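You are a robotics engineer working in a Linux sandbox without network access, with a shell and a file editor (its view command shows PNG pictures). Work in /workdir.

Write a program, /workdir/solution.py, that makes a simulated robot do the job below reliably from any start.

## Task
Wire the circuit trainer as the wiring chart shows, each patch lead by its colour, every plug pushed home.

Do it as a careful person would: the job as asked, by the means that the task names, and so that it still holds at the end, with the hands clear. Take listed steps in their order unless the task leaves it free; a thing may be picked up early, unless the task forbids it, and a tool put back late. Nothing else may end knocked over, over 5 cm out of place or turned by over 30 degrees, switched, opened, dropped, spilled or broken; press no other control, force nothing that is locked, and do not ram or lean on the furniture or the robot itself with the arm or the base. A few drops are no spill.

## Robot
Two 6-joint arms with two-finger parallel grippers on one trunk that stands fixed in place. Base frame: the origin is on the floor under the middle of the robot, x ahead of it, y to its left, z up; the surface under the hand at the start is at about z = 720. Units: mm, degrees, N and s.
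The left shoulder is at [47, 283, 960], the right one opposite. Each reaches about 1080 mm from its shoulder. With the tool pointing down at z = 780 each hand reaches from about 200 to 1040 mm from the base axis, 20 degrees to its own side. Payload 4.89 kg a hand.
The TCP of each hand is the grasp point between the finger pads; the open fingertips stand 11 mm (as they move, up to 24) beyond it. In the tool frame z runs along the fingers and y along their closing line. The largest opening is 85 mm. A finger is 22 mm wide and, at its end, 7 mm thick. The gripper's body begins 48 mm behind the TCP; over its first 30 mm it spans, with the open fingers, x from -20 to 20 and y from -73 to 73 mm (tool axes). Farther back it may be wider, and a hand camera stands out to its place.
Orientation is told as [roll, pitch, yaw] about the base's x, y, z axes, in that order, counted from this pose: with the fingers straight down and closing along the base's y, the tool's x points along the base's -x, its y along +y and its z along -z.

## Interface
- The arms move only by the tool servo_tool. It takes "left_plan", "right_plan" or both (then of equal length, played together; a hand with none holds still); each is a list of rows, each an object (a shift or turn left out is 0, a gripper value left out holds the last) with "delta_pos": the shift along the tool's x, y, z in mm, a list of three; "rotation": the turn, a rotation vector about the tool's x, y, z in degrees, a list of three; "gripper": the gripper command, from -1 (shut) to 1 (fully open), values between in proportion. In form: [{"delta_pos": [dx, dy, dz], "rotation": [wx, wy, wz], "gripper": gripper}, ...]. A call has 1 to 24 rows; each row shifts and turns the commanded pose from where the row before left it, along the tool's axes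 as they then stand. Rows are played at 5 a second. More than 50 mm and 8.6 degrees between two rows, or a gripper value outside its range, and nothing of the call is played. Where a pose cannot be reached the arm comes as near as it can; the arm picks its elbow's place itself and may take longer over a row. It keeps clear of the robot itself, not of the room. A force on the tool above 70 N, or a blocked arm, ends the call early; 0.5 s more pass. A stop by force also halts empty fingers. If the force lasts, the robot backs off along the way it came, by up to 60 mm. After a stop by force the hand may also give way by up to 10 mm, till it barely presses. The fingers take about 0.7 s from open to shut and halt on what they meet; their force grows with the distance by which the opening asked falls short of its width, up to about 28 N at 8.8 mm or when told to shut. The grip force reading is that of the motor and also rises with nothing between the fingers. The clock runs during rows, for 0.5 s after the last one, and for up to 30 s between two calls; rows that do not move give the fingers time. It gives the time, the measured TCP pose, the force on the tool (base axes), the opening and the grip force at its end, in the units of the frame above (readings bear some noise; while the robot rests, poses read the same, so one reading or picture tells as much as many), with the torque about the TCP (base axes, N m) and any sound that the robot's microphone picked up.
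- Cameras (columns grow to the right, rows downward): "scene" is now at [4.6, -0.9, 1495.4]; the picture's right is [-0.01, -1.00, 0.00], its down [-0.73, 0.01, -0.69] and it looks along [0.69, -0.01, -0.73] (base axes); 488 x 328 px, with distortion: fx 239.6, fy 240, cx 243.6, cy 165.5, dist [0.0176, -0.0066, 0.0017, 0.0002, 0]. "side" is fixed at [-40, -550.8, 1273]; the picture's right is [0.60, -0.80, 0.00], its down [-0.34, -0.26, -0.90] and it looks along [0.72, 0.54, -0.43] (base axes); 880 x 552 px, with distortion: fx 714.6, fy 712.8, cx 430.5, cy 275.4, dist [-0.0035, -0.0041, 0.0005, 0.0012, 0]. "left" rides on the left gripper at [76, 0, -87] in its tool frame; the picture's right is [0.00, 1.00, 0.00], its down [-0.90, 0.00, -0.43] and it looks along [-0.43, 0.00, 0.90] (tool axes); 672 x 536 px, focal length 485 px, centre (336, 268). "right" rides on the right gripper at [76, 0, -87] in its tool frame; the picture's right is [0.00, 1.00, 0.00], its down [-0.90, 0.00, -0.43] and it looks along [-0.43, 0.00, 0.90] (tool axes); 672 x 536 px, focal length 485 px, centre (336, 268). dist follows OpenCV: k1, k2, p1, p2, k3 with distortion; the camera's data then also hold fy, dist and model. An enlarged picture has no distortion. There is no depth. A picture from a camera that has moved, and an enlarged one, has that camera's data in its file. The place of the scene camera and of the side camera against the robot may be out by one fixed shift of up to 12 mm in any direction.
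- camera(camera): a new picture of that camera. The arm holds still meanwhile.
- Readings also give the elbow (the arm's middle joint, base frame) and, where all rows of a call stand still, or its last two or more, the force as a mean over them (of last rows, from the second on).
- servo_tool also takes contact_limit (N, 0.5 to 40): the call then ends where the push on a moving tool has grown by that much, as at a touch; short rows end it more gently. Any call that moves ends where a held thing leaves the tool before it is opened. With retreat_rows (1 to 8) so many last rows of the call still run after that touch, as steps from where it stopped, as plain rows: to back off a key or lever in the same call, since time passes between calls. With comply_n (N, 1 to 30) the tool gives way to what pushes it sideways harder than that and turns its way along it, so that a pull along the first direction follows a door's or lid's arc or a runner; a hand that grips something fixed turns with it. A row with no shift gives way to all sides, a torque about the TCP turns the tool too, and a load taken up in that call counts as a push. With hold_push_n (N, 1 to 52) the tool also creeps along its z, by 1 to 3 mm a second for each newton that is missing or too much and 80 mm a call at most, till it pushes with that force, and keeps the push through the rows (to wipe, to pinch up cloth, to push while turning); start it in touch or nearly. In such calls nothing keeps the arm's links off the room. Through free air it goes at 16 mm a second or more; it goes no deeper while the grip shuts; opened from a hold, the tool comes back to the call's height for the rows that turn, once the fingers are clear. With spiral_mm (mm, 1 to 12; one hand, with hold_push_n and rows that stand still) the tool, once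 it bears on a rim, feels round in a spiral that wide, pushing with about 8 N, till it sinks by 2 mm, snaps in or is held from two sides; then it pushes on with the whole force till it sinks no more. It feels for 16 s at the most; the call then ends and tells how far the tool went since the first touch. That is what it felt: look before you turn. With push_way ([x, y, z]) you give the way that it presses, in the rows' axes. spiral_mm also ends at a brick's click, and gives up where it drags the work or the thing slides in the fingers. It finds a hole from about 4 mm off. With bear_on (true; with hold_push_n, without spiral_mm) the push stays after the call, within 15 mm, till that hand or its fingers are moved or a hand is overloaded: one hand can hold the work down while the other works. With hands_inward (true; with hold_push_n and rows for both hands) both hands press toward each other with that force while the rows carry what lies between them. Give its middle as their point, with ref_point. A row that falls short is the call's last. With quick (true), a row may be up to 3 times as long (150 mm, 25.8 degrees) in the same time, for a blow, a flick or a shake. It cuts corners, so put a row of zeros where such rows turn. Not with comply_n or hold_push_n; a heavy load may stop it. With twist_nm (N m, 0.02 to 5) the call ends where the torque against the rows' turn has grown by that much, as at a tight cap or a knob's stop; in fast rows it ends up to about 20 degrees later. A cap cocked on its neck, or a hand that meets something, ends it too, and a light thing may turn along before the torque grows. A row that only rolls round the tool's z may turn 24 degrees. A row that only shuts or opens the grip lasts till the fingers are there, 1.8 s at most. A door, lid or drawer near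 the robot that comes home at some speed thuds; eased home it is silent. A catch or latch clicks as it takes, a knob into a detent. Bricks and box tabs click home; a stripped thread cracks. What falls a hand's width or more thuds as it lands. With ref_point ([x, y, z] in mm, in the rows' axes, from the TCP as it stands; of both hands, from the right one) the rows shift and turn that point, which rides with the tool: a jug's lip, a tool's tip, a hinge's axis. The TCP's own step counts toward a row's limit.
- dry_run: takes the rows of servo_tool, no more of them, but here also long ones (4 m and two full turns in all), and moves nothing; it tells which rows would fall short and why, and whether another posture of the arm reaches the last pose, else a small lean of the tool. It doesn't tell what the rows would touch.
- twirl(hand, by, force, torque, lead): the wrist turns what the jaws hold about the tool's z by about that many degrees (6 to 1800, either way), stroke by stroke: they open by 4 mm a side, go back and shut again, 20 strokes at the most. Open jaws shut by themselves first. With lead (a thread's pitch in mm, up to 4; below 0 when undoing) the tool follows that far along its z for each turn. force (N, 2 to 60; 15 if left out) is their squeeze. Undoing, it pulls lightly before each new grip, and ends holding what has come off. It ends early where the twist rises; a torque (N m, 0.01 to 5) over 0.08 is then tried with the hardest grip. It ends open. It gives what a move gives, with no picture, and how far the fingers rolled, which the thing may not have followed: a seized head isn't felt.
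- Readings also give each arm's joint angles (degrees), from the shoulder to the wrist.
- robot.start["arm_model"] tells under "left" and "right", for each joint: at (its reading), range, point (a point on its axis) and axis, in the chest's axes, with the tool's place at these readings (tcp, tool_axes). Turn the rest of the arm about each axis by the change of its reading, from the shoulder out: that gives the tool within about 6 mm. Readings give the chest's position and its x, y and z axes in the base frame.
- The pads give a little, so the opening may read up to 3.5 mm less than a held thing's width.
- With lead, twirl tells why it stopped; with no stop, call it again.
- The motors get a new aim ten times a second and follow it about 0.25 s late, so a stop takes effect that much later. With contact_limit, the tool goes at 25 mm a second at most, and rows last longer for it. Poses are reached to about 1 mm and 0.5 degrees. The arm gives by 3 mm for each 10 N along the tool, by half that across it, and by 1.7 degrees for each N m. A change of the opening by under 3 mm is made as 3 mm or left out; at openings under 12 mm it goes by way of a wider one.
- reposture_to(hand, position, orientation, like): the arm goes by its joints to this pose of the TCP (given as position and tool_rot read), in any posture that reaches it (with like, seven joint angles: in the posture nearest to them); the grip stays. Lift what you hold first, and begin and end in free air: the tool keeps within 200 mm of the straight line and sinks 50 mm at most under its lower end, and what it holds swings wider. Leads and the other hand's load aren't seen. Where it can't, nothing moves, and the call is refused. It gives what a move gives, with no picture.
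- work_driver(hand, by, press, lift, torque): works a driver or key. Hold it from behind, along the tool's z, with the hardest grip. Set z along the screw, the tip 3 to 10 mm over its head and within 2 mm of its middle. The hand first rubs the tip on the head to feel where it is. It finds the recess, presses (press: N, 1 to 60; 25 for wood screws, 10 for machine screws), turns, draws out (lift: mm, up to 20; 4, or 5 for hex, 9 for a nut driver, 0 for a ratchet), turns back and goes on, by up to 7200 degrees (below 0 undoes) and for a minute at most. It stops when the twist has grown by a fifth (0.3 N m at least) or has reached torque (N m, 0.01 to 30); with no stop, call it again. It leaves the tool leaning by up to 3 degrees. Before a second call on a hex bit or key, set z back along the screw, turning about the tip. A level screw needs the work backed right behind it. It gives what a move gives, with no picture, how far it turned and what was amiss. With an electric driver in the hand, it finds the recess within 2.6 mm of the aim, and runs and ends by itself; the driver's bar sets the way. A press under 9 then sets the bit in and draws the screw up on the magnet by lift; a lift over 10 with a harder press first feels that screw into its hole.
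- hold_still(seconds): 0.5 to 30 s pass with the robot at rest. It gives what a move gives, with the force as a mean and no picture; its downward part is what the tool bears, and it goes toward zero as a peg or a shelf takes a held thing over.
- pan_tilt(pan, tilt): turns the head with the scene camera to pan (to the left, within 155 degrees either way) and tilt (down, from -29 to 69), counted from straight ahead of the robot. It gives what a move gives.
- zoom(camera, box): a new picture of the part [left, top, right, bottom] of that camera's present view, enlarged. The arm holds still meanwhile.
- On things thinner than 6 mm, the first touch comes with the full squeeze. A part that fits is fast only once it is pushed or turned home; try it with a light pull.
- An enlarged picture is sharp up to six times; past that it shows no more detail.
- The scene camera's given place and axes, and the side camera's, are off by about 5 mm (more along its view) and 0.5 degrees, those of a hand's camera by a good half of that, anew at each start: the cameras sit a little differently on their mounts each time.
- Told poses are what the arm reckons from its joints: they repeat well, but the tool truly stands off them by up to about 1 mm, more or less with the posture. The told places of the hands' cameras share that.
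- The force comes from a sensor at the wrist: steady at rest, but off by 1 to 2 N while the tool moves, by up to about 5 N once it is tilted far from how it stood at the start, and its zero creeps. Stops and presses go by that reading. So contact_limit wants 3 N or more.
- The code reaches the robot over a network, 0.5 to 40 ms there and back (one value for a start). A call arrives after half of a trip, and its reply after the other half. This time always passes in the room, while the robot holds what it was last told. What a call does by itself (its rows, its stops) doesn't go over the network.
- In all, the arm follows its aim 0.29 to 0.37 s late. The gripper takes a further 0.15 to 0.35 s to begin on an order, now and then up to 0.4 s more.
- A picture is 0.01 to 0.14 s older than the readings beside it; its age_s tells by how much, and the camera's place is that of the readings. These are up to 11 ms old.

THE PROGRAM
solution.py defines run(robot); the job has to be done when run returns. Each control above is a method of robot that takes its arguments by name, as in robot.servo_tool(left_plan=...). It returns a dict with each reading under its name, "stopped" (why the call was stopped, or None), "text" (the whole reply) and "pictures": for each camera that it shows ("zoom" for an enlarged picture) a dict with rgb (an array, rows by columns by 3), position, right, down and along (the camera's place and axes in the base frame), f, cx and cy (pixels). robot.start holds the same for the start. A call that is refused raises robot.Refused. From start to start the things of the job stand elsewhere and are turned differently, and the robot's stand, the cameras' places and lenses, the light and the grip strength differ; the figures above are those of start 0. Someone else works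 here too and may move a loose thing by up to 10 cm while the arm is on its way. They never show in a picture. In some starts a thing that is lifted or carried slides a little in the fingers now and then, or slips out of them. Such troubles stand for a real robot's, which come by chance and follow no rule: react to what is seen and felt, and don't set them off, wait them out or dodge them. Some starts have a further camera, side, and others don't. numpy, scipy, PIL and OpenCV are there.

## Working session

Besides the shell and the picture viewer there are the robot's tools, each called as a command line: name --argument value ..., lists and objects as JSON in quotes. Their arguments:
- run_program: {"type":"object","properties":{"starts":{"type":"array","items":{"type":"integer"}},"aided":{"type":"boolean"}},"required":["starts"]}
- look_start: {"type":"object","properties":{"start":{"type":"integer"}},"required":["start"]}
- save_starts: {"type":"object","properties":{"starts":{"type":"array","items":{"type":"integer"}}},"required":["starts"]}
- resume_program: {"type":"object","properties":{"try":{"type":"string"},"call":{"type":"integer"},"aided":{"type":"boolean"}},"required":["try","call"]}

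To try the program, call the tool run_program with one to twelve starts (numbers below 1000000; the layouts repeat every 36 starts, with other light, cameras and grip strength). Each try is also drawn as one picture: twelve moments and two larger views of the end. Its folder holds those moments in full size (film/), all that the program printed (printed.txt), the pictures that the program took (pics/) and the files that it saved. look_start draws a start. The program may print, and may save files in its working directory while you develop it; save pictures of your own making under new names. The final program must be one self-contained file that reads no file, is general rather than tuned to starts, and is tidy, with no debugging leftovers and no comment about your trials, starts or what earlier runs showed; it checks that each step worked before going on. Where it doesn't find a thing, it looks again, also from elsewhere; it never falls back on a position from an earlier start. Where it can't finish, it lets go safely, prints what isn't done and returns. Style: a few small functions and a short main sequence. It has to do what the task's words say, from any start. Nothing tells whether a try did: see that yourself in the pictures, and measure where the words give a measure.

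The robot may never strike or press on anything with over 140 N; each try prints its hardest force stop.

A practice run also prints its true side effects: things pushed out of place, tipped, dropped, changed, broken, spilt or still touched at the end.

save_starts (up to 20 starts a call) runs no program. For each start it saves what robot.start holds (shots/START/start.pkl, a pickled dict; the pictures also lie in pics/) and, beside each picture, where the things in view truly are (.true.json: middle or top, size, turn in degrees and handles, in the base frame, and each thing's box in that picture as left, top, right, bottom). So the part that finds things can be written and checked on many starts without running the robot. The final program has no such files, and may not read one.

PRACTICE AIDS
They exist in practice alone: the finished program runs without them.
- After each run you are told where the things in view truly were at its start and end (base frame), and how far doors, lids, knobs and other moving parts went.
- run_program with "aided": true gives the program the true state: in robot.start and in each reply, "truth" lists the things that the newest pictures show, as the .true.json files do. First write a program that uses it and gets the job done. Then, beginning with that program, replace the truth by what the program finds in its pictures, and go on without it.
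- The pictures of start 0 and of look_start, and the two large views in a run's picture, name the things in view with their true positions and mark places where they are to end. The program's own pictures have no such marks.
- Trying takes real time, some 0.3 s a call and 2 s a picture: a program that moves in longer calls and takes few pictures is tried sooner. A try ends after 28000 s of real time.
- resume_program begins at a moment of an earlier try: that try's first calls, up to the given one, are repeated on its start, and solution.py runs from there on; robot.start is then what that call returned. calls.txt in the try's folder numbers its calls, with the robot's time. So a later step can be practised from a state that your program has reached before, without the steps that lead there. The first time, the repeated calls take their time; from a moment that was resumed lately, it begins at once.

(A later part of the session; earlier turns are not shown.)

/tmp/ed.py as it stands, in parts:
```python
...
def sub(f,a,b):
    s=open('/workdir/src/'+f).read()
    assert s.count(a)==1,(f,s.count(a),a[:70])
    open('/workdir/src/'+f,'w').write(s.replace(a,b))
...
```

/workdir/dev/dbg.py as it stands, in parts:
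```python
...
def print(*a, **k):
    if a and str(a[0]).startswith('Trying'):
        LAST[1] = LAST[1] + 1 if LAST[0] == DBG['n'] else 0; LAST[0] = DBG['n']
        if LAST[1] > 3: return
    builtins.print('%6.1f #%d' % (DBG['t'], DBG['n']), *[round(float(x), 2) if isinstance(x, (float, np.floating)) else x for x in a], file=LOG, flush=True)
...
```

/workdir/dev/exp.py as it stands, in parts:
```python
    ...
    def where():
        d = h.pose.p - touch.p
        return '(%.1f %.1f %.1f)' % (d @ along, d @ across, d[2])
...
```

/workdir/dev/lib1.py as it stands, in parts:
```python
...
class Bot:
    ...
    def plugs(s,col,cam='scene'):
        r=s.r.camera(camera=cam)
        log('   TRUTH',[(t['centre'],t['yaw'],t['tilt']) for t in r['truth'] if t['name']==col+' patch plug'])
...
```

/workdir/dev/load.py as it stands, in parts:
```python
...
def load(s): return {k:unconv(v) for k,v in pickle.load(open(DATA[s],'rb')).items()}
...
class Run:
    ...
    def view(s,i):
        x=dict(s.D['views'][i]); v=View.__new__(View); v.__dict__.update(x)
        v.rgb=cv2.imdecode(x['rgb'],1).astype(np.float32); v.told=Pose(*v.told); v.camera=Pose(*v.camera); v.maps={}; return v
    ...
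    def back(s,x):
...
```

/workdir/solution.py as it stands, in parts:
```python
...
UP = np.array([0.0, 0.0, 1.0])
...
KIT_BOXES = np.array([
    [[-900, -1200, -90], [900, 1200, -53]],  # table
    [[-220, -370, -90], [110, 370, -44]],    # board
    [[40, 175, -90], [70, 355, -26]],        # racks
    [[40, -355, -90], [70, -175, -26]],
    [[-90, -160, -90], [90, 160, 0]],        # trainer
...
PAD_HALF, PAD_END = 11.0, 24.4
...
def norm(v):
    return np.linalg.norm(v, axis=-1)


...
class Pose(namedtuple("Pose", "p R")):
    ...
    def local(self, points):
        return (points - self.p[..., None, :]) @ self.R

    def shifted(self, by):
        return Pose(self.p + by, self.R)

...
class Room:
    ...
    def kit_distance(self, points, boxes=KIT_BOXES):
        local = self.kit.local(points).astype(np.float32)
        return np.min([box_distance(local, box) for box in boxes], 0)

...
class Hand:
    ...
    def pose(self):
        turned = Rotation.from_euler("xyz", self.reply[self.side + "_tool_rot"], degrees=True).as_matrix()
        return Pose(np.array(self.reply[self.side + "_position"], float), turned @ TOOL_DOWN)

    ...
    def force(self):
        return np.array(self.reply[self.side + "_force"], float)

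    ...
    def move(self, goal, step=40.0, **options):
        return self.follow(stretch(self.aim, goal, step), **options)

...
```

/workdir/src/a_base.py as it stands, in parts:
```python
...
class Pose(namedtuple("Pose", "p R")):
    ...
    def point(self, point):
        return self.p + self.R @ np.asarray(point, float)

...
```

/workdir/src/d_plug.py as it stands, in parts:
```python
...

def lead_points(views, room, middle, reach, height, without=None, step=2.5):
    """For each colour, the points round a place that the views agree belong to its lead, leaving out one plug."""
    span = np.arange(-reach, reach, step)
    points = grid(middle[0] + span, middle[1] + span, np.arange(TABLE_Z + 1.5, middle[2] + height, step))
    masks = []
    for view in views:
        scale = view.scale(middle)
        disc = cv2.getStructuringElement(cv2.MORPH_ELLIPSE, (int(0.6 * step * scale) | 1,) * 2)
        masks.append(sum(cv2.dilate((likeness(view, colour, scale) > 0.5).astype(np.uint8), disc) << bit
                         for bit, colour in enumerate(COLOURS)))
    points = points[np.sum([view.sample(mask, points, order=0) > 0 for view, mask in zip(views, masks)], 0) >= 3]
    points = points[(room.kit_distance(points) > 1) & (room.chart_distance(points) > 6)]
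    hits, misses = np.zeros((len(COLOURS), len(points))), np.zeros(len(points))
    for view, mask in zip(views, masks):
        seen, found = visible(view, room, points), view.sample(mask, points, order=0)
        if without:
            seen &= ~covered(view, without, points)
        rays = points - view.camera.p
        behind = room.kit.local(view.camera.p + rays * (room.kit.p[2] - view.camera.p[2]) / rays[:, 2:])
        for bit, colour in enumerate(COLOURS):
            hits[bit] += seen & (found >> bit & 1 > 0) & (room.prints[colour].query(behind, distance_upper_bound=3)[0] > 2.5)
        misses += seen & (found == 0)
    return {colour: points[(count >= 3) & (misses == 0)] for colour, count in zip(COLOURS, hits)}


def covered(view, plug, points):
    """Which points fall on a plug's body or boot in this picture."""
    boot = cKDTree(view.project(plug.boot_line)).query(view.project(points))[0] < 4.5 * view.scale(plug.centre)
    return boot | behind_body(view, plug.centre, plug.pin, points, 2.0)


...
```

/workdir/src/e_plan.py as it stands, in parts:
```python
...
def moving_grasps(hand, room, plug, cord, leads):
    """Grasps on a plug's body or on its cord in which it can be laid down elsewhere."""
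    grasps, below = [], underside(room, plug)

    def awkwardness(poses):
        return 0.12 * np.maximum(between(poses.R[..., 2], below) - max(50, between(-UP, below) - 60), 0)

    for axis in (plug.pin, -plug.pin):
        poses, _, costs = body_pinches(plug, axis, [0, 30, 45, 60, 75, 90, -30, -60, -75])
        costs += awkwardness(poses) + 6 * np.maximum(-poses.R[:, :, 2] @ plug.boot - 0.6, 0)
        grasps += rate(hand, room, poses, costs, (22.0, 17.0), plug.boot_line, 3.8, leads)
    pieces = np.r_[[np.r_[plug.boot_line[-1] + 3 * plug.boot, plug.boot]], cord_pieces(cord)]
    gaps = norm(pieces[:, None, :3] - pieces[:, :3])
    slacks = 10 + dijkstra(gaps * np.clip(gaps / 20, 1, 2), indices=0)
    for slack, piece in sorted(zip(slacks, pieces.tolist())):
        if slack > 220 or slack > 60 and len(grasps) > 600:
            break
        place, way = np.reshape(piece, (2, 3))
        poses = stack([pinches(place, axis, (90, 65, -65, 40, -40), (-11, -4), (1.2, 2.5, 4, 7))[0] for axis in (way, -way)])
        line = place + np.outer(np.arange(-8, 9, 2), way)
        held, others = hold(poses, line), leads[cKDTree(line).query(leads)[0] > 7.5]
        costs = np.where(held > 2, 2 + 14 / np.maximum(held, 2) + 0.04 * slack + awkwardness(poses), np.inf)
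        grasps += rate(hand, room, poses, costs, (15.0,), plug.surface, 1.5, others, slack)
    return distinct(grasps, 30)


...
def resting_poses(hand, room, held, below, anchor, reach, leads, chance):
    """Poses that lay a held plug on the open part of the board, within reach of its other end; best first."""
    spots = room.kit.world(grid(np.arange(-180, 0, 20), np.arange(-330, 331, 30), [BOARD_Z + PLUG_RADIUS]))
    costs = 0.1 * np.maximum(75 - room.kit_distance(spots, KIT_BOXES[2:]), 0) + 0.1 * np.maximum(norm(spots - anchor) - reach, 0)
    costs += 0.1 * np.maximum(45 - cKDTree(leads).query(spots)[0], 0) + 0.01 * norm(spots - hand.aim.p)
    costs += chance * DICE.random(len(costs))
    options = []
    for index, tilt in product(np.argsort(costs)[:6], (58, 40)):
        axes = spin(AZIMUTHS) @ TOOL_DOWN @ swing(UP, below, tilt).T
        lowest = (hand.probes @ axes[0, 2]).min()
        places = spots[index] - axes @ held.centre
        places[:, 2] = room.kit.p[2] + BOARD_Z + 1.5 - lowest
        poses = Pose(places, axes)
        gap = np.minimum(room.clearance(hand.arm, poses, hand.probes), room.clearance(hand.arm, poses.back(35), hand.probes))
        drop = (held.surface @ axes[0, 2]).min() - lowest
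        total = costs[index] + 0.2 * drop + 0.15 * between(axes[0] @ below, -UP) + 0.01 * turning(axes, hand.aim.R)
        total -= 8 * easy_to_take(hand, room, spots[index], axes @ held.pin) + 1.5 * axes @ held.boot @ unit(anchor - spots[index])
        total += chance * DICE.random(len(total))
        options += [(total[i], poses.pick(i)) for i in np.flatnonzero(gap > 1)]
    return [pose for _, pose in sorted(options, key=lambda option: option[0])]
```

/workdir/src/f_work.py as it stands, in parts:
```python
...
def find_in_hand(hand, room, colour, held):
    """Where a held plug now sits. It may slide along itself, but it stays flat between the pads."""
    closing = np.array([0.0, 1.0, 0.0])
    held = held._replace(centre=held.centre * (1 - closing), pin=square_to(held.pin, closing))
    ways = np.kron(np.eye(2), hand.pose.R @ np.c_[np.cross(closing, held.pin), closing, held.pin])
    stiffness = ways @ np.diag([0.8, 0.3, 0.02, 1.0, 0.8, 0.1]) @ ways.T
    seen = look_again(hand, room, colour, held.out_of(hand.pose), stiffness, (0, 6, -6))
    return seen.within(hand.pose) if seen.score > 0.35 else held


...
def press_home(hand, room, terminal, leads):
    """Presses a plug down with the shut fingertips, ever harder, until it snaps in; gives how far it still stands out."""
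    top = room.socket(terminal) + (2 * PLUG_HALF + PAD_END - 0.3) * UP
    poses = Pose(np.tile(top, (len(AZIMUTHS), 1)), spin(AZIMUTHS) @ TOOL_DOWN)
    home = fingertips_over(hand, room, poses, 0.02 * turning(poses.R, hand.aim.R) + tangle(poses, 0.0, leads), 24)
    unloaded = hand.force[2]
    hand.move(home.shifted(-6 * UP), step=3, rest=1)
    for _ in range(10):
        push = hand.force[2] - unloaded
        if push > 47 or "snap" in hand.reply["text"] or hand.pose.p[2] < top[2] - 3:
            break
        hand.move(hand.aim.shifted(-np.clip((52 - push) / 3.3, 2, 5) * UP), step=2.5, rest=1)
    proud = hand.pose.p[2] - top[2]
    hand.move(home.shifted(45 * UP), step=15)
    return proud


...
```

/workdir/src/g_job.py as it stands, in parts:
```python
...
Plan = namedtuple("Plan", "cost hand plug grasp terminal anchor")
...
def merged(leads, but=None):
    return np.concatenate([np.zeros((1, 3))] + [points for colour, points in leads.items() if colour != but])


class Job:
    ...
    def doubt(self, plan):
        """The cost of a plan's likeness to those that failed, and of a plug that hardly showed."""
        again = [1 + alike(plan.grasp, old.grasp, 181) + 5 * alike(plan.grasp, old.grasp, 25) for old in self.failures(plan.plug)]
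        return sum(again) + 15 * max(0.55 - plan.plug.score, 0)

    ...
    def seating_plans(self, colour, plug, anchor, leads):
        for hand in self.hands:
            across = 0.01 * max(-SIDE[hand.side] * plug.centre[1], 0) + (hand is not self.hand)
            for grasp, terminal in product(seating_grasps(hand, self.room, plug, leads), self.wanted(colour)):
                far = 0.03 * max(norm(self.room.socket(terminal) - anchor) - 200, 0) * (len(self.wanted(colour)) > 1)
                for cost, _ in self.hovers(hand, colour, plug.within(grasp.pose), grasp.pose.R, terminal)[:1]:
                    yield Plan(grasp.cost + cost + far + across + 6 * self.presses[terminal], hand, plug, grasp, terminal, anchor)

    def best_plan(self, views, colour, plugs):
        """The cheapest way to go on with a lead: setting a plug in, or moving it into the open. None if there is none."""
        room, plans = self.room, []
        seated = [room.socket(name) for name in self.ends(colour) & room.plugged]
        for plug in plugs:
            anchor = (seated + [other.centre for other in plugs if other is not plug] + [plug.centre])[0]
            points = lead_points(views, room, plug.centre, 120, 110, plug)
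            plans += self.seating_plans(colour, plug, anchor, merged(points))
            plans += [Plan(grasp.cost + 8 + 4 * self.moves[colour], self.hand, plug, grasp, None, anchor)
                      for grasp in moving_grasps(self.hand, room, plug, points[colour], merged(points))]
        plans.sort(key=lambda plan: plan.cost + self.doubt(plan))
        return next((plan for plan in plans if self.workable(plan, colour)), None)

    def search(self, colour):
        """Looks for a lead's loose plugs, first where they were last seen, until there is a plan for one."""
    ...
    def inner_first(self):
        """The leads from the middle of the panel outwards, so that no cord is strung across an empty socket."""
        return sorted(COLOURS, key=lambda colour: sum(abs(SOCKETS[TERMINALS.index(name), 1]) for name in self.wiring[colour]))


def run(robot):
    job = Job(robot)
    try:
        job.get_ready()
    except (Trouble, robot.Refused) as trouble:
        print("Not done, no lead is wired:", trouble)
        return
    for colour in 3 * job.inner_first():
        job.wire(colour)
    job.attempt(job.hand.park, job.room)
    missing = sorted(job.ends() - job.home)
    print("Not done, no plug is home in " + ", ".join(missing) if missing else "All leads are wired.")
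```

```bash
cd /workdir && cat dev/ed.py dev/mk.sh && python - <<'E'
import sys; sys.path.insert(0,'dev')
from ed import *
sub('src/d_plug.py','''def lead_points(views, room, middle, reach, height, without=None, step=2.5):
    """For each colour, the points round a place that the views agree belong to its lead, leaving out one plug."""''','''def lead_points(views, room, middle, reach, height, without=(), step=2.5):
    """For each colour, the points round a place that the views agree belong to its lead, leaving out some plugs."""''')
sub('src/d_plug.py','''        if without:
            seen &= ~covered(view, without, points)
''','''        for plug in without:
            seen &= ~covered(view, plug, points)
''')
sub('src/g_job.py','''            anchor = (seated + [other.centre for other in plugs if other is not plug] + [plug.centre])[0]
            points = lead_points(views, room, plug.centre, 120, 110, plug)
            plans += self.seating_plans(colour, plug, anchor, merged(points))
            plans += [Plan(grasp.cost + 8 + 4 * self.moves[colour], self.hand, plug, grasp, None, anchor)
                      for grasp in moving_grasps(self.hand, room, plug, points[colour], merged(points))]''','''            others = [other for other in plugs if other is not plug]
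            anchor = (seated + [other.centre for other in others] + [plug.centre])[0]
            points = lead_points(views, room, plug.centre, 120, 110, plugs)
            leads = np.concatenate([merged(points)] + [other.surface for other in others])
            plans += self.seating_plans(colour, plug, anchor, leads)
            plans += [Plan(grasp.cost + 8 + 2.5 * self.moves[colour], self.hand, plug, grasp, None, anchor)
                      for grasp in moving_grasps(self.hand, room, plug, points[colour], leads)]''')
sub('src/e_plan.py','''(1.2, 2.5, 4, 7))[0]''','''(1.2, 2.5, 4, 7, 12))[0]''')
sub('src/e_plan.py','''        costs = np.where(held > 2, 2 + 14 / np.maximum(held, 2) + 0.04 * slack + awkwardness(poses), np.inf)''','''        shallow = 0.15 * np.maximum(poses.local(place[None])[:, 0, 2] - PAD_END + 10, 0)
        costs = np.where(held > 2, 1 + 14 / np.maximum(held, 2) + shallow + 0.04 * slack + awkwardness(poses), np.inf)''')
sub('src/e_plan.py','''    costs = 0.1 * np.maximum(75 - room.kit_distance(spots, KIT_BOXES[2:]), 0) + 0.1 * np.maximum(norm(spots - anchor) - reach, 0)
''','''    spare = reach - norm(spots - anchor)
    costs = 0.1 * np.maximum(75 - room.kit_distance(spots, KIT_BOXES[2:]), 0) + np.maximum(0.03 * spare, -0.1 * spare)
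''')
sub('src/e_plan.py','''    """Poses that lay a held plug on the open part of the board, within reach of its other end; best first."""''','''    """Poses that lay a held plug on the open part of the board, with its cord drawn out from its other end; best first."""''')
sub('src/f_work.py','(0, 6, -6))','(0, 6, -6, 13))')
sub('src/f_work.py','''        if push > 47 or "snap" in hand.reply["text"] or hand.pose.p[2] < top[2] - 3:
            break
        hand.move(hand.aim.shifted(-np.clip((52 - push) / 3.3, 2, 5) * UP), step=2.5, rest=1)
    proud = hand.pose.p[2] - top[2]
''','''        if push > 47 or push > 18 and proud < 0.2 or proud < -3:
            break
        hand.move(hand.aim.shifted(-np.clip((52 - push) / 3.3, 2, 5) * UP), step=2.5, rest=1)
''')
sub('src/f_work.py','''        push = hand.force[2] - unloaded
''','''        push, proud = hand.force[2] - unloaded, hand.pose.p[2] - top[2]
''')
sub('src/f_work.py','ever harder, until it snaps in; gives','ever harder, until it is home; gives')
sub('src/g_job.py','for colour in 3 * job.inner_first():','for colour in 4 * job.inner_first():')
E
dev/mk.sh; python -m pyflakes solution.py | head
```

```text
import re
def sub(f,a,b):
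    s=open('/workdir/src/'+f).read()
    assert s.count(a)==1,(f,s.count(a),a[:70])
    open('/workdir/src/'+f,'w').write(s.replace(a,b))
def block(f,start,end,new):
    s=open('/workdir/src/'+f).read()
    assert s.count(start)==1,(f,s.count(start),start)
    a=s.index(start); b=s.index(end,a+1) if end else len(s)
    open('/workdir/src/'+f,'w').write(s[:a]+new+s[b:])
#!/bin/bash
cd /workdir; cat src/*.py dev/dbg.py $1 > solution.py; python -m py_compile solution.py && python -m pyflakes solution.py 2>/dev/null | headTraceback (most recent call last):
  File "<stdin>", line 3, in <module>
  File "/workdir/dev/ed.py", line 3, in sub
    s=open('/workdir/src/'+f).read()
      ~~~~^^^^^^^^^^^^^^^^^^^
FileNotFoundError: [Errno 2] No such file or directory: '/workdir/src/src/d_plug.py'
python3.13: No module named pyflakes
```

```bash
cd /workdir && python - <<'E'
import sys; sys.path.insert(0,'dev')
from ed import *
sub('d_plug.py','''def lead_points(views, room, middle, reach, height, without=None, step=2.5):
    """For each colour, the points round a place that the views agree belong to its lead, leaving out one plug."""''','''def lead_points(views, room, middle, reach, height, without=(), step=2.5):
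    """For each colour, the points round a place that the views agree belong to its lead, leaving out some plugs."""''')
sub('d_plug.py','''        if without:
            seen &= ~covered(view, without, points)
''','''        for plug in without:
            seen &= ~covered(view, plug, points)
''')
sub('g_job.py','''            anchor = (seated + [other.centre for other in plugs if other is not plug] + [plug.centre])[0]
            points = lead_points(views, room, plug.centre, 120, 110, plug)
            plans += self.seating_plans(colour, plug, anchor, merged(points))
            plans += [Plan(grasp.cost + 8 + 4 * self.moves[colour], self.hand, plug, grasp, None, anchor)
                      for grasp in moving_grasps(self.hand, room, plug, points[colour], merged(points))]''','''            others = [other for other in plugs if other is not plug]
            anchor = (seated + [other.centre for other in others] + [plug.centre])[0]
            points = lead_points(views, room, plug.centre, 120, 110, plugs)
            leads = np.concatenate([merged(points)] + [other.surface for other in others])
            plans += self.seating_plans(colour, plug, anchor, leads)
            plans += [Plan(grasp.cost + 8 + 2.5 * self.moves[colour], self.hand, plug, grasp, None, anchor)
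                      for grasp in moving_grasps(self.hand, room, plug, points[colour], leads)]''')
sub('e_plan.py','''(1.2, 2.5, 4, 7))[0]''','''(1.2, 2.5, 4, 7, 12))[0]''')
sub('e_plan.py','''        costs = np.where(held > 2, 2 + 14 / np.maximum(held, 2) + 0.04 * slack + awkwardness(poses), np.inf)''','''        shallow = 0.15 * np.maximum(poses.local(place[None])[:, 0, 2] - PAD_END + 10, 0)
        costs = np.where(held > 2, 1 + 14 / np.maximum(held, 2) + shallow + 0.04 * slack + awkwardness(poses), np.inf)''')
sub('e_plan.py','''    costs = 0.1 * np.maximum(75 - room.kit_distance(spots, KIT_BOXES[2:]), 0) + 0.1 * np.maximum(norm(spots - anchor) - reach, 0)
''','''    spare = reach - norm(spots - anchor)
    costs = 0.1 * np.maximum(75 - room.kit_distance(spots, KIT_BOXES[2:]), 0) + np.maximum(0.03 * spare, -0.1 * spare)
''')
sub('e_plan.py','''    """Poses that lay a held plug on the open part of the board, within reach of its other end; best first."""''','''    """Poses that lay a held plug on the open part of the board, with its cord drawn out from its other end; best first."""''')
sub('f_work.py','(0, 6, -6))','(0, 6, -6, 13))')
sub('f_work.py','''        if push > 47 or "snap" in hand.reply["text"] or hand.pose.p[2] < top[2] - 3:
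            break
        hand.move(hand.aim.shifted(-np.clip((52 - push) / 3.3, 2, 5) * UP), step=2.5, rest=1)
    proud = hand.pose.p[2] - top[2]
''','''        if push > 47 or push > 18 and proud < 0.2 or proud < -3:
            break
        hand.move(hand.aim.shifted(-np.clip((52 - push) / 3.3, 2, 5) * UP), step=2.5, rest=1)
''')
sub('f_work.py','''        push = hand.force[2] - unloaded
''','''        push, proud = hand.force[2] - unloaded, hand.pose.p[2] - top[2]
''')
sub('f_work.py','ever harder, until it snaps in; gives','ever harder, until it is home; gives')
sub('g_job.py','for colour in 3 * job.inner_first():','for colour in 4 * job.inner_first():')
E
dev/mk.sh; cat > dev/t_x.py <<'E'
exec(open('/workdir/dev/load.py').read())
R=Run('018_start5')
for i in (58,73,88,103,135,205,217,229,241,343,384,399):
    job,views,colour,plugs=R.back(R.events[i]['args']); views=[R.view(k) for k in views]
    job.room.plugged=set(job.room.plugged); job.switch_to=lambda h:None
    t=time.time(); p=job.best_plan(views,colour,plugs)
    print(i,colour,dict(job.moves),p.terminal,'slack %.0f cost %.1f/%.1f'%(p.grasp.slack,p.cost,p.grasp.cost),job.room.kit.local(p.grasp.pose.point([0,0,22])[None])[0].round(),'%.1fs'%(time.time()-t))
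E
python dev/t_x.py
```

```text
58 black {'black': 2} 13 slack 0 cost 13.1/11.0 [-148.  201.  -33.] 1.4s
73 black {'black': 2} 13 slack 0 cost 13.0/10.8 [-157.  188.  -33.] 1.4s
88 black {'black': 2} 13 slack 0 cost 15.5/13.2 [-168.  180.  -33.] 1.2s
103 black {'black': 2} 13 slack 0 cost 13.4/11.2 [-169.  164.  -32.] 1.3s
135 black {'black': 2} 13 slack 0 cost 11.5/9.3 [-174.    1.  -33.] 2.3s
205 yellow {'black': 1, 'red': 0} None slack 10 cost 12.3/4.3 [  85. -206.  -18.] 1.9s
217 yellow {'black': 1, 'red': 0} None slack 210 cost 19.1/11.1 [ 179. -184.   47.] 2.0s
229 yellow {'black': 1, 'red': 0} None slack 200 cost 18.8/10.8 [ 171. -192.   36.] 1.9s
241 yellow {'black': 1, 'red': 0} None slack 194 cost 19.7/11.7 [ 165. -194.   34.] 1.9sTraceback (most recent call last):
  File "/workdir/dev/t_x.py", line 6, in <module>
    t=time.time(); p=job.best_plan(views,colour,plugs)
                     ~~~~~~~~~~~~~^^^^^^^^^^^^^^^^^^^^
  File "/workdir/src/g_job.py", line 136, in best_plan
    return next((plan for plan in plans if self.workable(plan, colour)), None)
  File "/workdir/src/g_job.py", line 136, in <genexpr>
    return next((plan for plan in plans if self.workable(plan, colour)), None)
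                                           ~~~~~~~~~~~~~^^^^^^^^^^^^^^
  File "/workdir/src/g_job.py", line 113, in workable
    return hand.reaches(stack([path, grasp.pose]))
           ~~~~~~~~~~~~^^^^^^^^^^^^^^^^^^^^^^^^^^^
  File "/workdir/src/b_hand.py", line 52, in reaches
    return "every row is in reach" in self.robot.dry_run(**{self.side + "_plan": rows})["text"]
                                      ^^^^^^^^^^^^^^^^^^
AttributeError: 'R' object has no attribute 'dry_run'
```

```bash
cd /workdir && cat > dev/stat.py <<'E'
import re,sys,glob
rows=[]
for f in sorted(sum([glob.glob('/workdir/runs/%s*/dbg.txt'%a) for a in sys.argv[1:]],[])):
    cur=None
    for l in open(f):
        m=re.search(r'PLAN . (\w+) \S+ -> (\w+) (\w+) (-?\d+) cost ([\d.]+)/([\d.]+)',l)
        if m: cur=[m[2]!='None',m[3],int(m[4]),float(m[6]),'ok',f.split('/')[3]]; rows.append(cur)
        elif 'Trying' in l and cur and cur[4]=='ok': cur[4]=l.split('again:')[1].strip()[:28]
        elif 'PANEL' in l: cur=None
from collections import Counter
for name,sel in (('seat',lambda r:r[0]),('move body',lambda r:not r[0] and r[1]=='lean'),('move cord',lambda r:r[1]=='slack')):
    for lo,hi in ((0,3),(3,5),(5,7),(7,9),(9,99)):
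        c=Counter(r[4] for r in rows if sel(r) and lo<=r[3]<hi)
        if c: print(name,lo,hi,dict(c))
E
python dev/stat.py 013 014 015 016 017 018
```

```text
seat 0 3 {'the fingers did not close on': 1, 'the plug did not go home in ': 3, 'ok': 23, 'the left hand did not arrive': 1, 'the right hand did not arriv': 1}
seat 3 5 {'ok': 7}
seat 5 7 {'ok': 5, 'the fingers did not close on': 1, 'the pin did not find socket ': 1}
seat 7 9 {'ok': 2, 'the plug is not where it was': 1}
seat 9 99 {'the fingers met something on': 1, 'ok': 3, 'the fingers did not close on': 5, 'there is no clear way for th': 1, 'the left hand was stopped in': 1, 'the plug did not go home in ': 3}
move body 0 3 {'ok': 16, 'the fingers met something on': 1, 'the fingers did not close on': 2}
move body 3 5 {'ok': 7}
move body 9 99 {'ok': 1}
move cord 3 5 {'ok': 2, 'the fingers did not close on': 2}
move cord 5 7 {'ok': 14, 'the fingers did not close on': 2}
move cord 7 9 {'ok': 3}
move cord 9 99 {'the fingers did not close on': 16, 'ok': 1}
```

```bash
cd /workdir && python - <<'E'
import sys; sys.path.insert(0,'dev')
from ed import *
sub('g_job.py','''        """The cost of a plan's likeness to those that failed, and of a plug that hardly showed."""''','''        """The cost of a plan's likeness to those that failed, of a plug that hardly showed and of a risky grasp."""''')
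sub('g_job.py','''        return sum(again) + 15 * max(0.55 - plan.plug.score, 0)''','''        return sum(again) + 15 * max(0.55 - plan.plug.score, 0) + 1.5 * max(plan.grasp.cost - 7, 0)''')
E
sed -i 's/rb=R(); rb.start=s.D\[.start.\]; j=Job(rb)/rb=R(); rb.start=s.D["start"]; rb.dry_run=lambda **k:{"text":"every row is in reach"}; j=Job(rb)/' dev/load.py; python dev/t_x.py; dev/mk.sh
```

```text
58 black {'black': 2} None slack 27 cost 17.5/4.5 [-127.  193.  -35.] 1.4s
73 black {'black': 2} None slack 0 cost 17.7/4.7 [-161.  178.  -32.] 1.3s
88 black {'black': 2} None slack 0 cost 16.3/3.3 [-169.  172.  -33.] 1.3s
103 black {'black': 2} None slack 27 cost 17.5/4.5 [-147.  170.  -33.] 1.5s
135 black {'black': 2} 13 slack 0 cost 11.5/9.3 [-174.    1.  -33.] 2.4s
205 yellow {'black': 1, 'red': 0} None slack 10 cost 12.3/4.3 [  85. -206.  -18.] 2.0s
217 yellow {'black': 1, 'red': 0} None slack 182 cost 18.2/10.2 [ 169. -193.   32.] 2.1s
229 yellow {'black': 1, 'red': 0} None slack 200 cost 18.8/10.8 [ 171. -192.   36.] 2.1s
241 yellow {'black': 1, 'red': 0} None slack 201 cost 18.9/10.9 [ 174. -187.   44.] 2.1s
343 black {'black': 2, 'red': 0, 'yellow': 0, 'blue': 0} None slack 27 cost 18.4/5.4 [-160.   -4.  -35.] 1.5s
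384 black {'black': 3, 'red': 0, 'yellow': 0, 'blue': 0} None slack 26 cost 19.3/3.8 [-165.  -62.  -17.] 3.6s
399 black {'black': 3, 'red': 0, 'yellow': 0, 'blue': 0} None slack 30 cost 19.5/4.0 [-164.  -44.  -18.] 3.8s
```

run_program --starts '[43,44,45,46,47,48]'

```text
start 43: the program ran to its end; ended at 1105 s after 683 calls; force stops 0; side effects: none; picture: runs/019_start43/film.png
truly, at the start (base frame, mm): red patch lead middle [634.0, 398.0, 734.0]; red patch plug middle [737.0, 437.0, 726.0], turned 52.0 degrees; red patch plug middle [720.0, 342.0, 757.0], turned -91.0 degrees; black patch lead middle [699.0, 307.0, 748.0]; black patch plug middle [754.0, 281.0, 735.0], turned -19.0 degrees; black patch plug middle [718.0, 247.0, 757.0], turned -91.0 degrees; yellow patch lead middle [660.0, -216.0, 746.0]; yellow patch plug middle [711.0, -143.0, 757.0], turned -91.0 degrees; yellow patch plug middle [751.0, -216.0, 735.0], turned 78.0 degrees; blue patch lead middle [779.0, -398.0, 726.0]; blue patch plug middle [729.0, -314.0, 735.0], turned 71.0 degrees; blue patch plug middle [763.0, -353.0, 726.0], turned -153.0 degrees; circuit trainer middle [660.0, 53.0, 778.0], turned -91.0 degrees; trainer kit board middle [605.0, 54.0, 733.0], turned -91.0 degrees
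truly, at the end (base frame, mm): red patch lead middle [591.0, 187.0, 786.0]; red patch plug middle [644.0, 179.0, 783.0], turned -158.0 degrees; red patch plug middle [643.0, 108.0, 783.0], turned -84.0 degrees; black patch lead middle [577.0, 114.0, 769.0]; black patch plug middle [641.0, -7.0, 783.0], turned -147.0 degrees; black patch plug middle [599.0, 109.0, 783.0], turned -81.0 degrees; yellow patch lead middle [627.0, -30.0, 800.0]; yellow patch plug middle [640.0, -71.0, 783.0], turned -29.0 degrees; yellow patch plug middle [597.0, -6.0, 783.0], turned -125.0 degrees; blue patch lead middle [565.0, 66.0, 779.0]; blue patch plug middle [600.0, 179.0, 783.0], turned -93.0 degrees; blue patch plug middle [596.0, -71.0, 783.0], turned -124.0 degrees

start 44: the program ran to its end; ended at 1153 s after 709 calls; force stops 0; side effects: none; picture: runs/019_start44/film.png
truly, at the start (base frame, mm): red patch lead middle [681.0, 483.0, 726.0]; red patch plug middle [699.0, 413.0, 726.0], turned -50.0 degrees; red patch plug middle [719.0, 386.0, 733.0], turned 109.0 degrees; black patch lead middle [726.0, 266.0, 756.0]; black patch plug middle [782.0, 237.0, 726.0], turned 16.0 degrees; black patch plug middle [749.0, 228.0, 735.0], turned 28.0 degrees; yellow patch lead middle [692.0, -182.0, 757.0]; yellow patch plug middle [749.0, -210.0, 735.0], turned 0.0 degrees; yellow patch plug middle [720.0, -233.0, 757.0], turned -90.0 degrees; blue patch lead middle [689.0, -291.0, 744.0]; blue patch plug middle [750.0, -297.0, 735.0], turned 2.0 degrees; blue patch plug middle [701.0, -383.0, 729.0], turned -62.0 degrees; circuit trainer middle [663.0, 7.0, 778.0], turned -89.0 degrees; trainer kit board middle [608.0, 6.0, 733.0], turned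 -89.0 degrees; wiring chart middle [910.0, 63.0, 853.0], turned -90.0 degrees
truly, at the end (base frame, mm): red patch lead middle [681.0, 175.0, 772.0]; red patch plug middle [645.0, 132.0, 783.0], turned -166.0 degrees; red patch plug middle [645.0, 62.0, 783.0], turned 120.0 degrees; black patch lead middle [539.0, -32.0, 764.0]; black patch plug middle [646.0, -53.0, 783.0], turned -48.0 degrees; black patch plug middle [601.0, 61.0, 783.0], turned -95.0 degrees; yellow patch lead middle [574.0, -108.0, 788.0]; yellow patch plug middle [647.0, -118.0, 783.0], turned 39.0 degrees; yellow patch plug middle [602.0, -54.0, 785.0], turned -89.0 degrees; blue patch lead middle [548.0, 3.0, 781.0]; blue patch plug middle [601.0, 132.0, 783.0], turned -102.0 degrees; blue patch plug middle [603.0, -119.0, 783.0], turned -67.0 degrees

start 45: the program ran to its end; ended at 1632 s after 1046 calls; force stops 0; side effects: none; picture: runs/019_start45/film.png
truly, at the start (base frame, mm): red patch lead middle [667.0, 431.0, 733.0]; red patch plug middle [692.0, 424.0, 735.0], turned -15.0 degrees; red patch plug middle [724.0, 348.0, 757.0], turned -90.0 degrees; black patch lead middle [711.0, 295.0, 756.0]; black patch plug middle [772.0, 323.0, 735.0], turned 62.0 degrees; black patch plug middle [781.0, 244.0, 735.0], turned -74.0 degrees; yellow patch lead middle [620.0, -156.0, 738.0]; yellow patch plug middle [720.0, -137.0, 757.0], turned -90.0 degrees; yellow patch plug middle [719.0, -181.0, 757.0], turned -96.0 degrees; blue patch lead middle [628.0, -267.0, 738.0]; blue patch plug middle [663.0, -188.0, 735.0], turned 164.0 degrees; blue patch plug middle [726.0, -326.0, 730.0], turned -98.0 degrees; circuit trainer middle [666.0, 59.0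, 778.0], turned -90.0 degrees; trainer kit board middle [611.0, 59.0, 733.0], turned -90.0 degrees
truly, at the end (base frame, mm): red patch lead middle [690.0, 194.0, 774.0]; red patch plug middle [649.0, 114.0, 783.0], turned -165.0 degrees; red patch plug middle [649.0, 184.0, 783.0], turned -150.0 degrees; black patch lead middle [584.0, 23.0, 767.0]; black patch plug middle [605.0, 114.0, 783.0], turned -105.0 degrees; black patch plug middle [648.0, -1.0, 783.0], turned 53.0 degrees; yellow patch lead middle [556.0, -76.0, 756.0]; yellow patch plug middle [647.0, -66.0, 783.0], turned -33.0 degrees; yellow patch plug middle [604.0, -1.0, 783.0], turned -96.0 degrees; blue patch lead middle [557.0, 59.0, 782.0]; blue patch plug middle [605.0, 184.0, 783.0], turned -93.0 degrees; blue patch plug middle [603.0, -66.0, 783.0], turned -85.0 degrees

start 46: the program ran to its end; ended at 1013 s after 660 calls; force stops 0; side effects: none; picture: runs/019_start46/film.png
truly, at the start (base frame, mm): red patch lead middle [629.0, 447.0, 731.0]; red patch plug middle [689.0, 432.0, 735.0], turned 28.0 degrees; red patch plug middle [669.0, 356.0, 757.0], turned -90.0 degrees; black patch lead middle [712.0, 250.0, 736.0]; black patch plug middle [759.0, 262.0, 726.0], turned 28.0 degrees; black patch plug middle [765.0, 173.0, 728.0], turned 5.0 degrees; yellow patch lead middle [652.0, -201.0, 750.0]; yellow patch plug middle [672.0, -129.0, 757.0], turned -90.0 degrees; yellow patch plug middle [714.0, -198.0, 735.0], turned 100.0 degrees; blue patch lead middle [598.0, -287.0, 736.0]; blue patch plug middle [672.0, -224.0, 757.0], turned -90.0 degrees; blue patch plug middle [705.0, -331.0, 726.0], turned -54.0 degrees; circuit trainer middle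 [616.0, 65.0, 778.0], turned -90.0 degrees; trainer kit board middle [561.0, 65.0, 733.0], turned -90.0 degrees; wiring chart middle [908.0, 50.0, 853.0], turned -90.0 degrees
truly, at the end (base frame, mm): red patch lead middle [654.0, 210.0, 770.0]; red patch plug middle [597.0, 120.0, 783.0], turned 81.0 degrees; red patch plug middle [597.0, 190.0, 783.0], turned -152.0 degrees; black patch lead middle [601.0, 130.0, 779.0]; black patch plug middle [598.0, 5.0, 783.0], turned -171.0 degrees; black patch plug middle [554.0, 120.0, 783.0], turned -86.0 degrees; yellow patch lead middle [567.0, -31.0, 795.0]; yellow patch plug middle [599.0, -59.0, 783.0], turned -38.0 degrees; blue patch lead middle [543.0, 41.0, 793.0]; blue patch plug middle [555.0, -60.0, 783.0], turned -127.0 degrees; blue patch plug middle [553.0, 190.0, 783.0], turned -100.0 degrees

start 47: the program ran to its end; ended at 1398 s after 930 calls; force stops 0; side effects: none; picture: runs/019_start47/film.png
truly, at the start (base frame, mm): red patch lead middle [759.0, 337.0, 728.0]; red patch plug middle [678.0, 318.0, 726.0], turned -117.0 degrees; red patch plug middle [709.0, 241.0, 735.0], turned -18.0 degrees; black patch lead middle [739.0, 83.0, 752.0]; black patch plug middle [727.0, 179.0, 736.0], turned -67.0 degrees; black patch plug middle [732.0, 141.0, 735.0], turned -36.0 degrees; yellow patch lead middle [577.0, -284.0, 737.0]; yellow patch plug middle [675.0, -262.0, 757.0], turned -90.0 degrees; yellow patch plug middle [675.0, -307.0, 757.0], turned -90.0 degrees; blue patch lead middle [595.0, -411.0, 732.0]; blue patch plug middle [675.0, -357.0, 757.0], turned -90.0 degrees; blue patch plug middle [708.0, -466.0, 726.0], turned -26.0 degrees; circuit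 trainer middle [621.0, -67.0, 778.0], turned -90.0 degrees; trainer kit board middle [566.0, -66.0, 733.0], turned -90.0 degrees
truly, at the end (base frame, mm): red patch lead middle [654.0, 68.0, 803.0]; red patch plug middle [604.0, 58.0, 783.0], turned -172.0 degrees; red patch plug middle [604.0, -12.0, 783.0], turned 63.0 degrees; black patch lead middle [590.0, -56.0, 794.0]; black patch plug middle [560.0, -12.0, 783.0], turned -94.0 degrees; black patch plug middle [603.0, -127.0, 783.0], turned -144.0 degrees; yellow patch lead middle [509.0, -188.0, 773.0]; yellow patch plug middle [603.0, -192.0, 783.0], turned -156.0 degrees; yellow patch plug middle [559.0, -126.0, 783.0], turned -85.0 degrees; blue patch lead middle [505.0, -64.0, 755.0]; blue patch plug middle [559.0, -191.0, 783.0], turned -93.0 degrees; blue patch plug middle [560.0, 59.0, 783.0], turned -112.0 degrees

start 48: the program ran to its end; ended at 982 s after 623 calls; force stops 0; side effects: none; picture: runs/019_start48/film.png
truly, at the start (base frame, mm): red patch lead middle [684.0, 447.0, 731.0]; red patch plug middle [745.0, 429.0, 735.0], turned 32.0 degrees; red patch plug middle [726.0, 356.0, 757.0], turned -91.0 degrees; black patch lead middle [746.0, 282.0, 746.0]; black patch plug middle [778.0, 282.0, 736.0], turned -4.0 degrees; black patch plug middle [800.0, 249.0, 729.0], turned 41.0 degrees; yellow patch lead middle [704.0, -138.0, 744.0]; yellow patch plug middle [755.0, -152.0, 735.0], turned -46.0 degrees; yellow patch plug middle [716.0, -174.0, 757.0], turned -91.0 degrees; blue patch lead middle [670.0, -283.0, 742.0]; blue patch plug middle [715.0, -224.0, 757.0], turned -91.0 degrees; blue patch plug middle [733.0, -309.0, 734.0], turned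 -63.0 degrees; circuit trainer middle [665.0, 67.0, 778.0], turned -91.0 degrees; trainer kit board middle [610.0, 68.0, 733.0], turned -91.0 degrees
truly, at the end (base frame, mm): red patch lead middle [680.0, 197.0, 788.0]; red patch plug middle [649.0, 122.0, 783.0], turned 178.0 degrees; red patch plug middle [650.0, 192.0, 783.0], turned -156.0 degrees; black patch lead middle [555.0, 32.0, 773.0]; black patch plug middle [646.0, 7.0, 783.0], turned -47.0 degrees; black patch plug middle [604.0, 123.0, 783.0], turned -73.0 degrees; yellow patch lead middle [613.0, -67.0, 772.0]; yellow patch plug middle [603.0, 8.0, 783.0], turned -77.0 degrees; yellow patch plug middle [645.0, -58.0, 783.0], turned -29.0 degrees; blue patch lead middle [579.0, 69.0, 791.0]; blue patch plug middle [601.0, -57.0, 783.0], turned -82.0 degrees; blue patch plug middle [606.0, 193.0, 783.0], turned -180.0 degrees
```

```bash
cd /workdir; for s in 43 44 45 46 47 48; do echo "== $s"; grep -E "Trying|STOP|SWEEP|heard|real|wired|Not done" runs/019_start$s/dbg.txt | grep -v snap | sed 's/^ *//' | cut -c1-130; grep -E "set in|snap|force.* w 0.0|force.*w 12" runs/019_start$s/dbg.txt | awk '/set in/{printf "\n%s(p%s): ", $5,$7; next} /snap/{printf "SNAP "; next} {s=$0; sub(/.*\[/,"",s); split(s,a,"]"); n=split(a[1],f," "); split(a[2],z," "); if (f[3]>10) printf "%.0fN@%s ", f[3], z[2]}'; echo; done; python dev/stat.py 019
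```

```text
== 43
702.0 #446   STOP stopped in row 4 (right hand): the held thing left the tool; the commanded pose is now the measured 
715.0 #459 e130 SWEEP N
755.8 #478 e140 SWEEP N
795.9 #497 e150 SWEEP N
989.6 #611   STOP stopped in row 5 (right hand): the held thing left the tool; the commanded pose is now the measured 
989.6 #611 Trying again: the right hand was stopped in row 5 (right hand): the held thing left the tool; the commanded pose is now
1105.2 #683 All leads are wired.
1105.2 #683 real 2228 cpu 77
SNAP 12N@-21.2 
96(p3): 13N@-0.7 24N@-0.8 12N@-15.4 
13(p1): SNAP 13N@0.4 20N@-0.8 
L(p1): SNAP 13N@-0.8 25N@-0.9 SNAP 12N@-22.1 
95(p3): 12N@-0.8 24N@-0.9 15N@-15.7 
A1(p6): 22N@3.9 SNAP 24N@-0.2 
14(p3): 22N@4.3 SNAP 24N@0.0 
A2(p1): 21N@3.9 SNAP 25N@-0.1 
N(p3): 20N@5.0 SNAP 21N@0.0 
== 44
295.7 #198 Trying again: the fingers did not close on the plug
862.6 #548 e159 SWEEP A2
1153.2 #709 All leads are wired.
1153.2 #709 real 2325 cpu 72

96(p3): 22N@3.7 SNAP 23N@-0.9 
13(p4): 18N@3.6 SNAP 21N@-0.6 
L(p1): SNAP 12N@0.1 21N@-0.8 SNAP 
95(p1): 11N@-0.7 21N@-0.7 
14(p3): 22N@4.0 26N@1.6 SNAP 35N@0.1 
A1(p3): SNAP 14N@0.4 25N@0.3 36N@0.3 45N@0.1 
A2(p2): SNAP 14N@0.0 22N@-0.1 SNAP 
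N(p5): 13N@1.2 21N@0.2 31N@0.1 
== 45
1631.7 #1046 All leads are wired.
1631.7 #1046 real 3100 cpu 119

96(p1): 21N@3.7 SNAP 25N@-0.2 
13(p1): 18N@4.3 25N@2.0 SNAP 30N@-0.5 SNAP 10N@-21.5 
L(p3): 15N@-0.3 25N@-0.4 SNAP 
95(p1): 12N@-0.3 23N@-0.4 13N@-14.9 
A1(p1): 15N@1.4 SNAP 22N@-0.2 14N@-19.7 
14(p3): SNAP 12N@0.1 21N@-0.4 
A2(p1): 21N@3.9 SNAP 22N@-0.1 16N@-17.3 
N(p1): 18N@4.2 SNAP 18N@-0.3 
== 46
818.0 #535 Trying again: the fingers did not close on the plug
861.1 #569 Trying again: the fingers did not close on the plug
1013.2 #660 All leads are wired.
1013.2 #660 real 2084 cpu 73
SNAP 
96(p3): 14N@-0.4 27N@-0.5 11N@-15.5 
13(p1): SNAP 13N@-0.6 23N@-0.6 12N@-19.6 
L(p1): SNAP 14N@-0.3 24N@-0.4 
95(p1): SNAP 16N@-0.4 26N@-0.5 
A1(p1): 20N@3.3 SNAP 23N@-0.7 
14(p2): 22N@3.4 SNAP 24N@-0.5 
A2(p3): 20N@1.7 SNAP 26N@-0.8 11N@-16.7 
N(p1): 11N@0.8 SNAP 18N@-0.8 
== 47
1245.7 #839 Trying again: the fingers did not close on the plug
1398.3 #930 All leads are wired.
1398.3 #930 real 2699 cpu 100

96(p1): SNAP 16N@1.1 24N@-0.3 
13(p1): 17N@3.8 SNAP 20N@-0.3 12N@-20.1 
L(p1): SNAP 13N@0.3 22N@-0.1 SNAP 
95(p1): 11N@-0.2 21N@-0.3 13N@-15.8 
14(p3): SNAP 15N@-0.1 26N@-0.4 SNAP 
A1(p1): 12N@-0.3 23N@-0.3 SNAP 
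A2(p5): 12N@-0.2 25N@-0.3 
N(p1): 17N@1.8 SNAP 23N@-0.3 
== 48
464.8 #305   STOP stopped in row 5 (left hand): the held thing left the tool; the commanded pose is now the measured o
464.8 #305 Trying again: the left hand was stopped in row 5 (left hand): the held thing left the tool; the commanded pose is now t
982.2 #623 All leads are wired.
982.2 #623 real 1977 cpu 69
SNAP 13N@-17.6 
96(p3): 12N@-0.7 23N@-0.9 13N@-21.8 
13(p1): SNAP 12N@-0.6 22N@-0.8 
L(p3): SNAP 11N@-0.4 22N@-0.8 
95(p2): 22N@3.6 SNAP 24N@-0.4 13N@-18.8 
A1(p1): SNAP 13N@-0.1 23N@-0.2 
14(p3): 16N@1.5 SNAP 24N@-0.1 SNAP 11N@-20.7 
A2(p3): 13N@-0.1 24N@-0.2 SNAP 14N@-21.2 
N(p1): 11N@-0.2 20N@-0.3 
seat 0 3 {'ok': 27, 'the fingers did not close on': 1}
seat 3 5 {'ok': 15, 'the left hand was stopped in': 1}
seat 5 7 {'ok': 5}
seat 7 9 {'ok': 1}
move body 0 3 {'ok': 13, 'the right hand was stopped i': 1}
move body 3 5 {'ok': 3}
move body 7 9 {'ok': 2}
move cord 3 5 {'ok': 12, 'the fingers did not close on': 2}
move cord 5 7 {'ok': 6, 'the fingers did not close on': 1}
move cord 7 9 {'ok': 1}
move cord 9 99 {'ok': 1}
```

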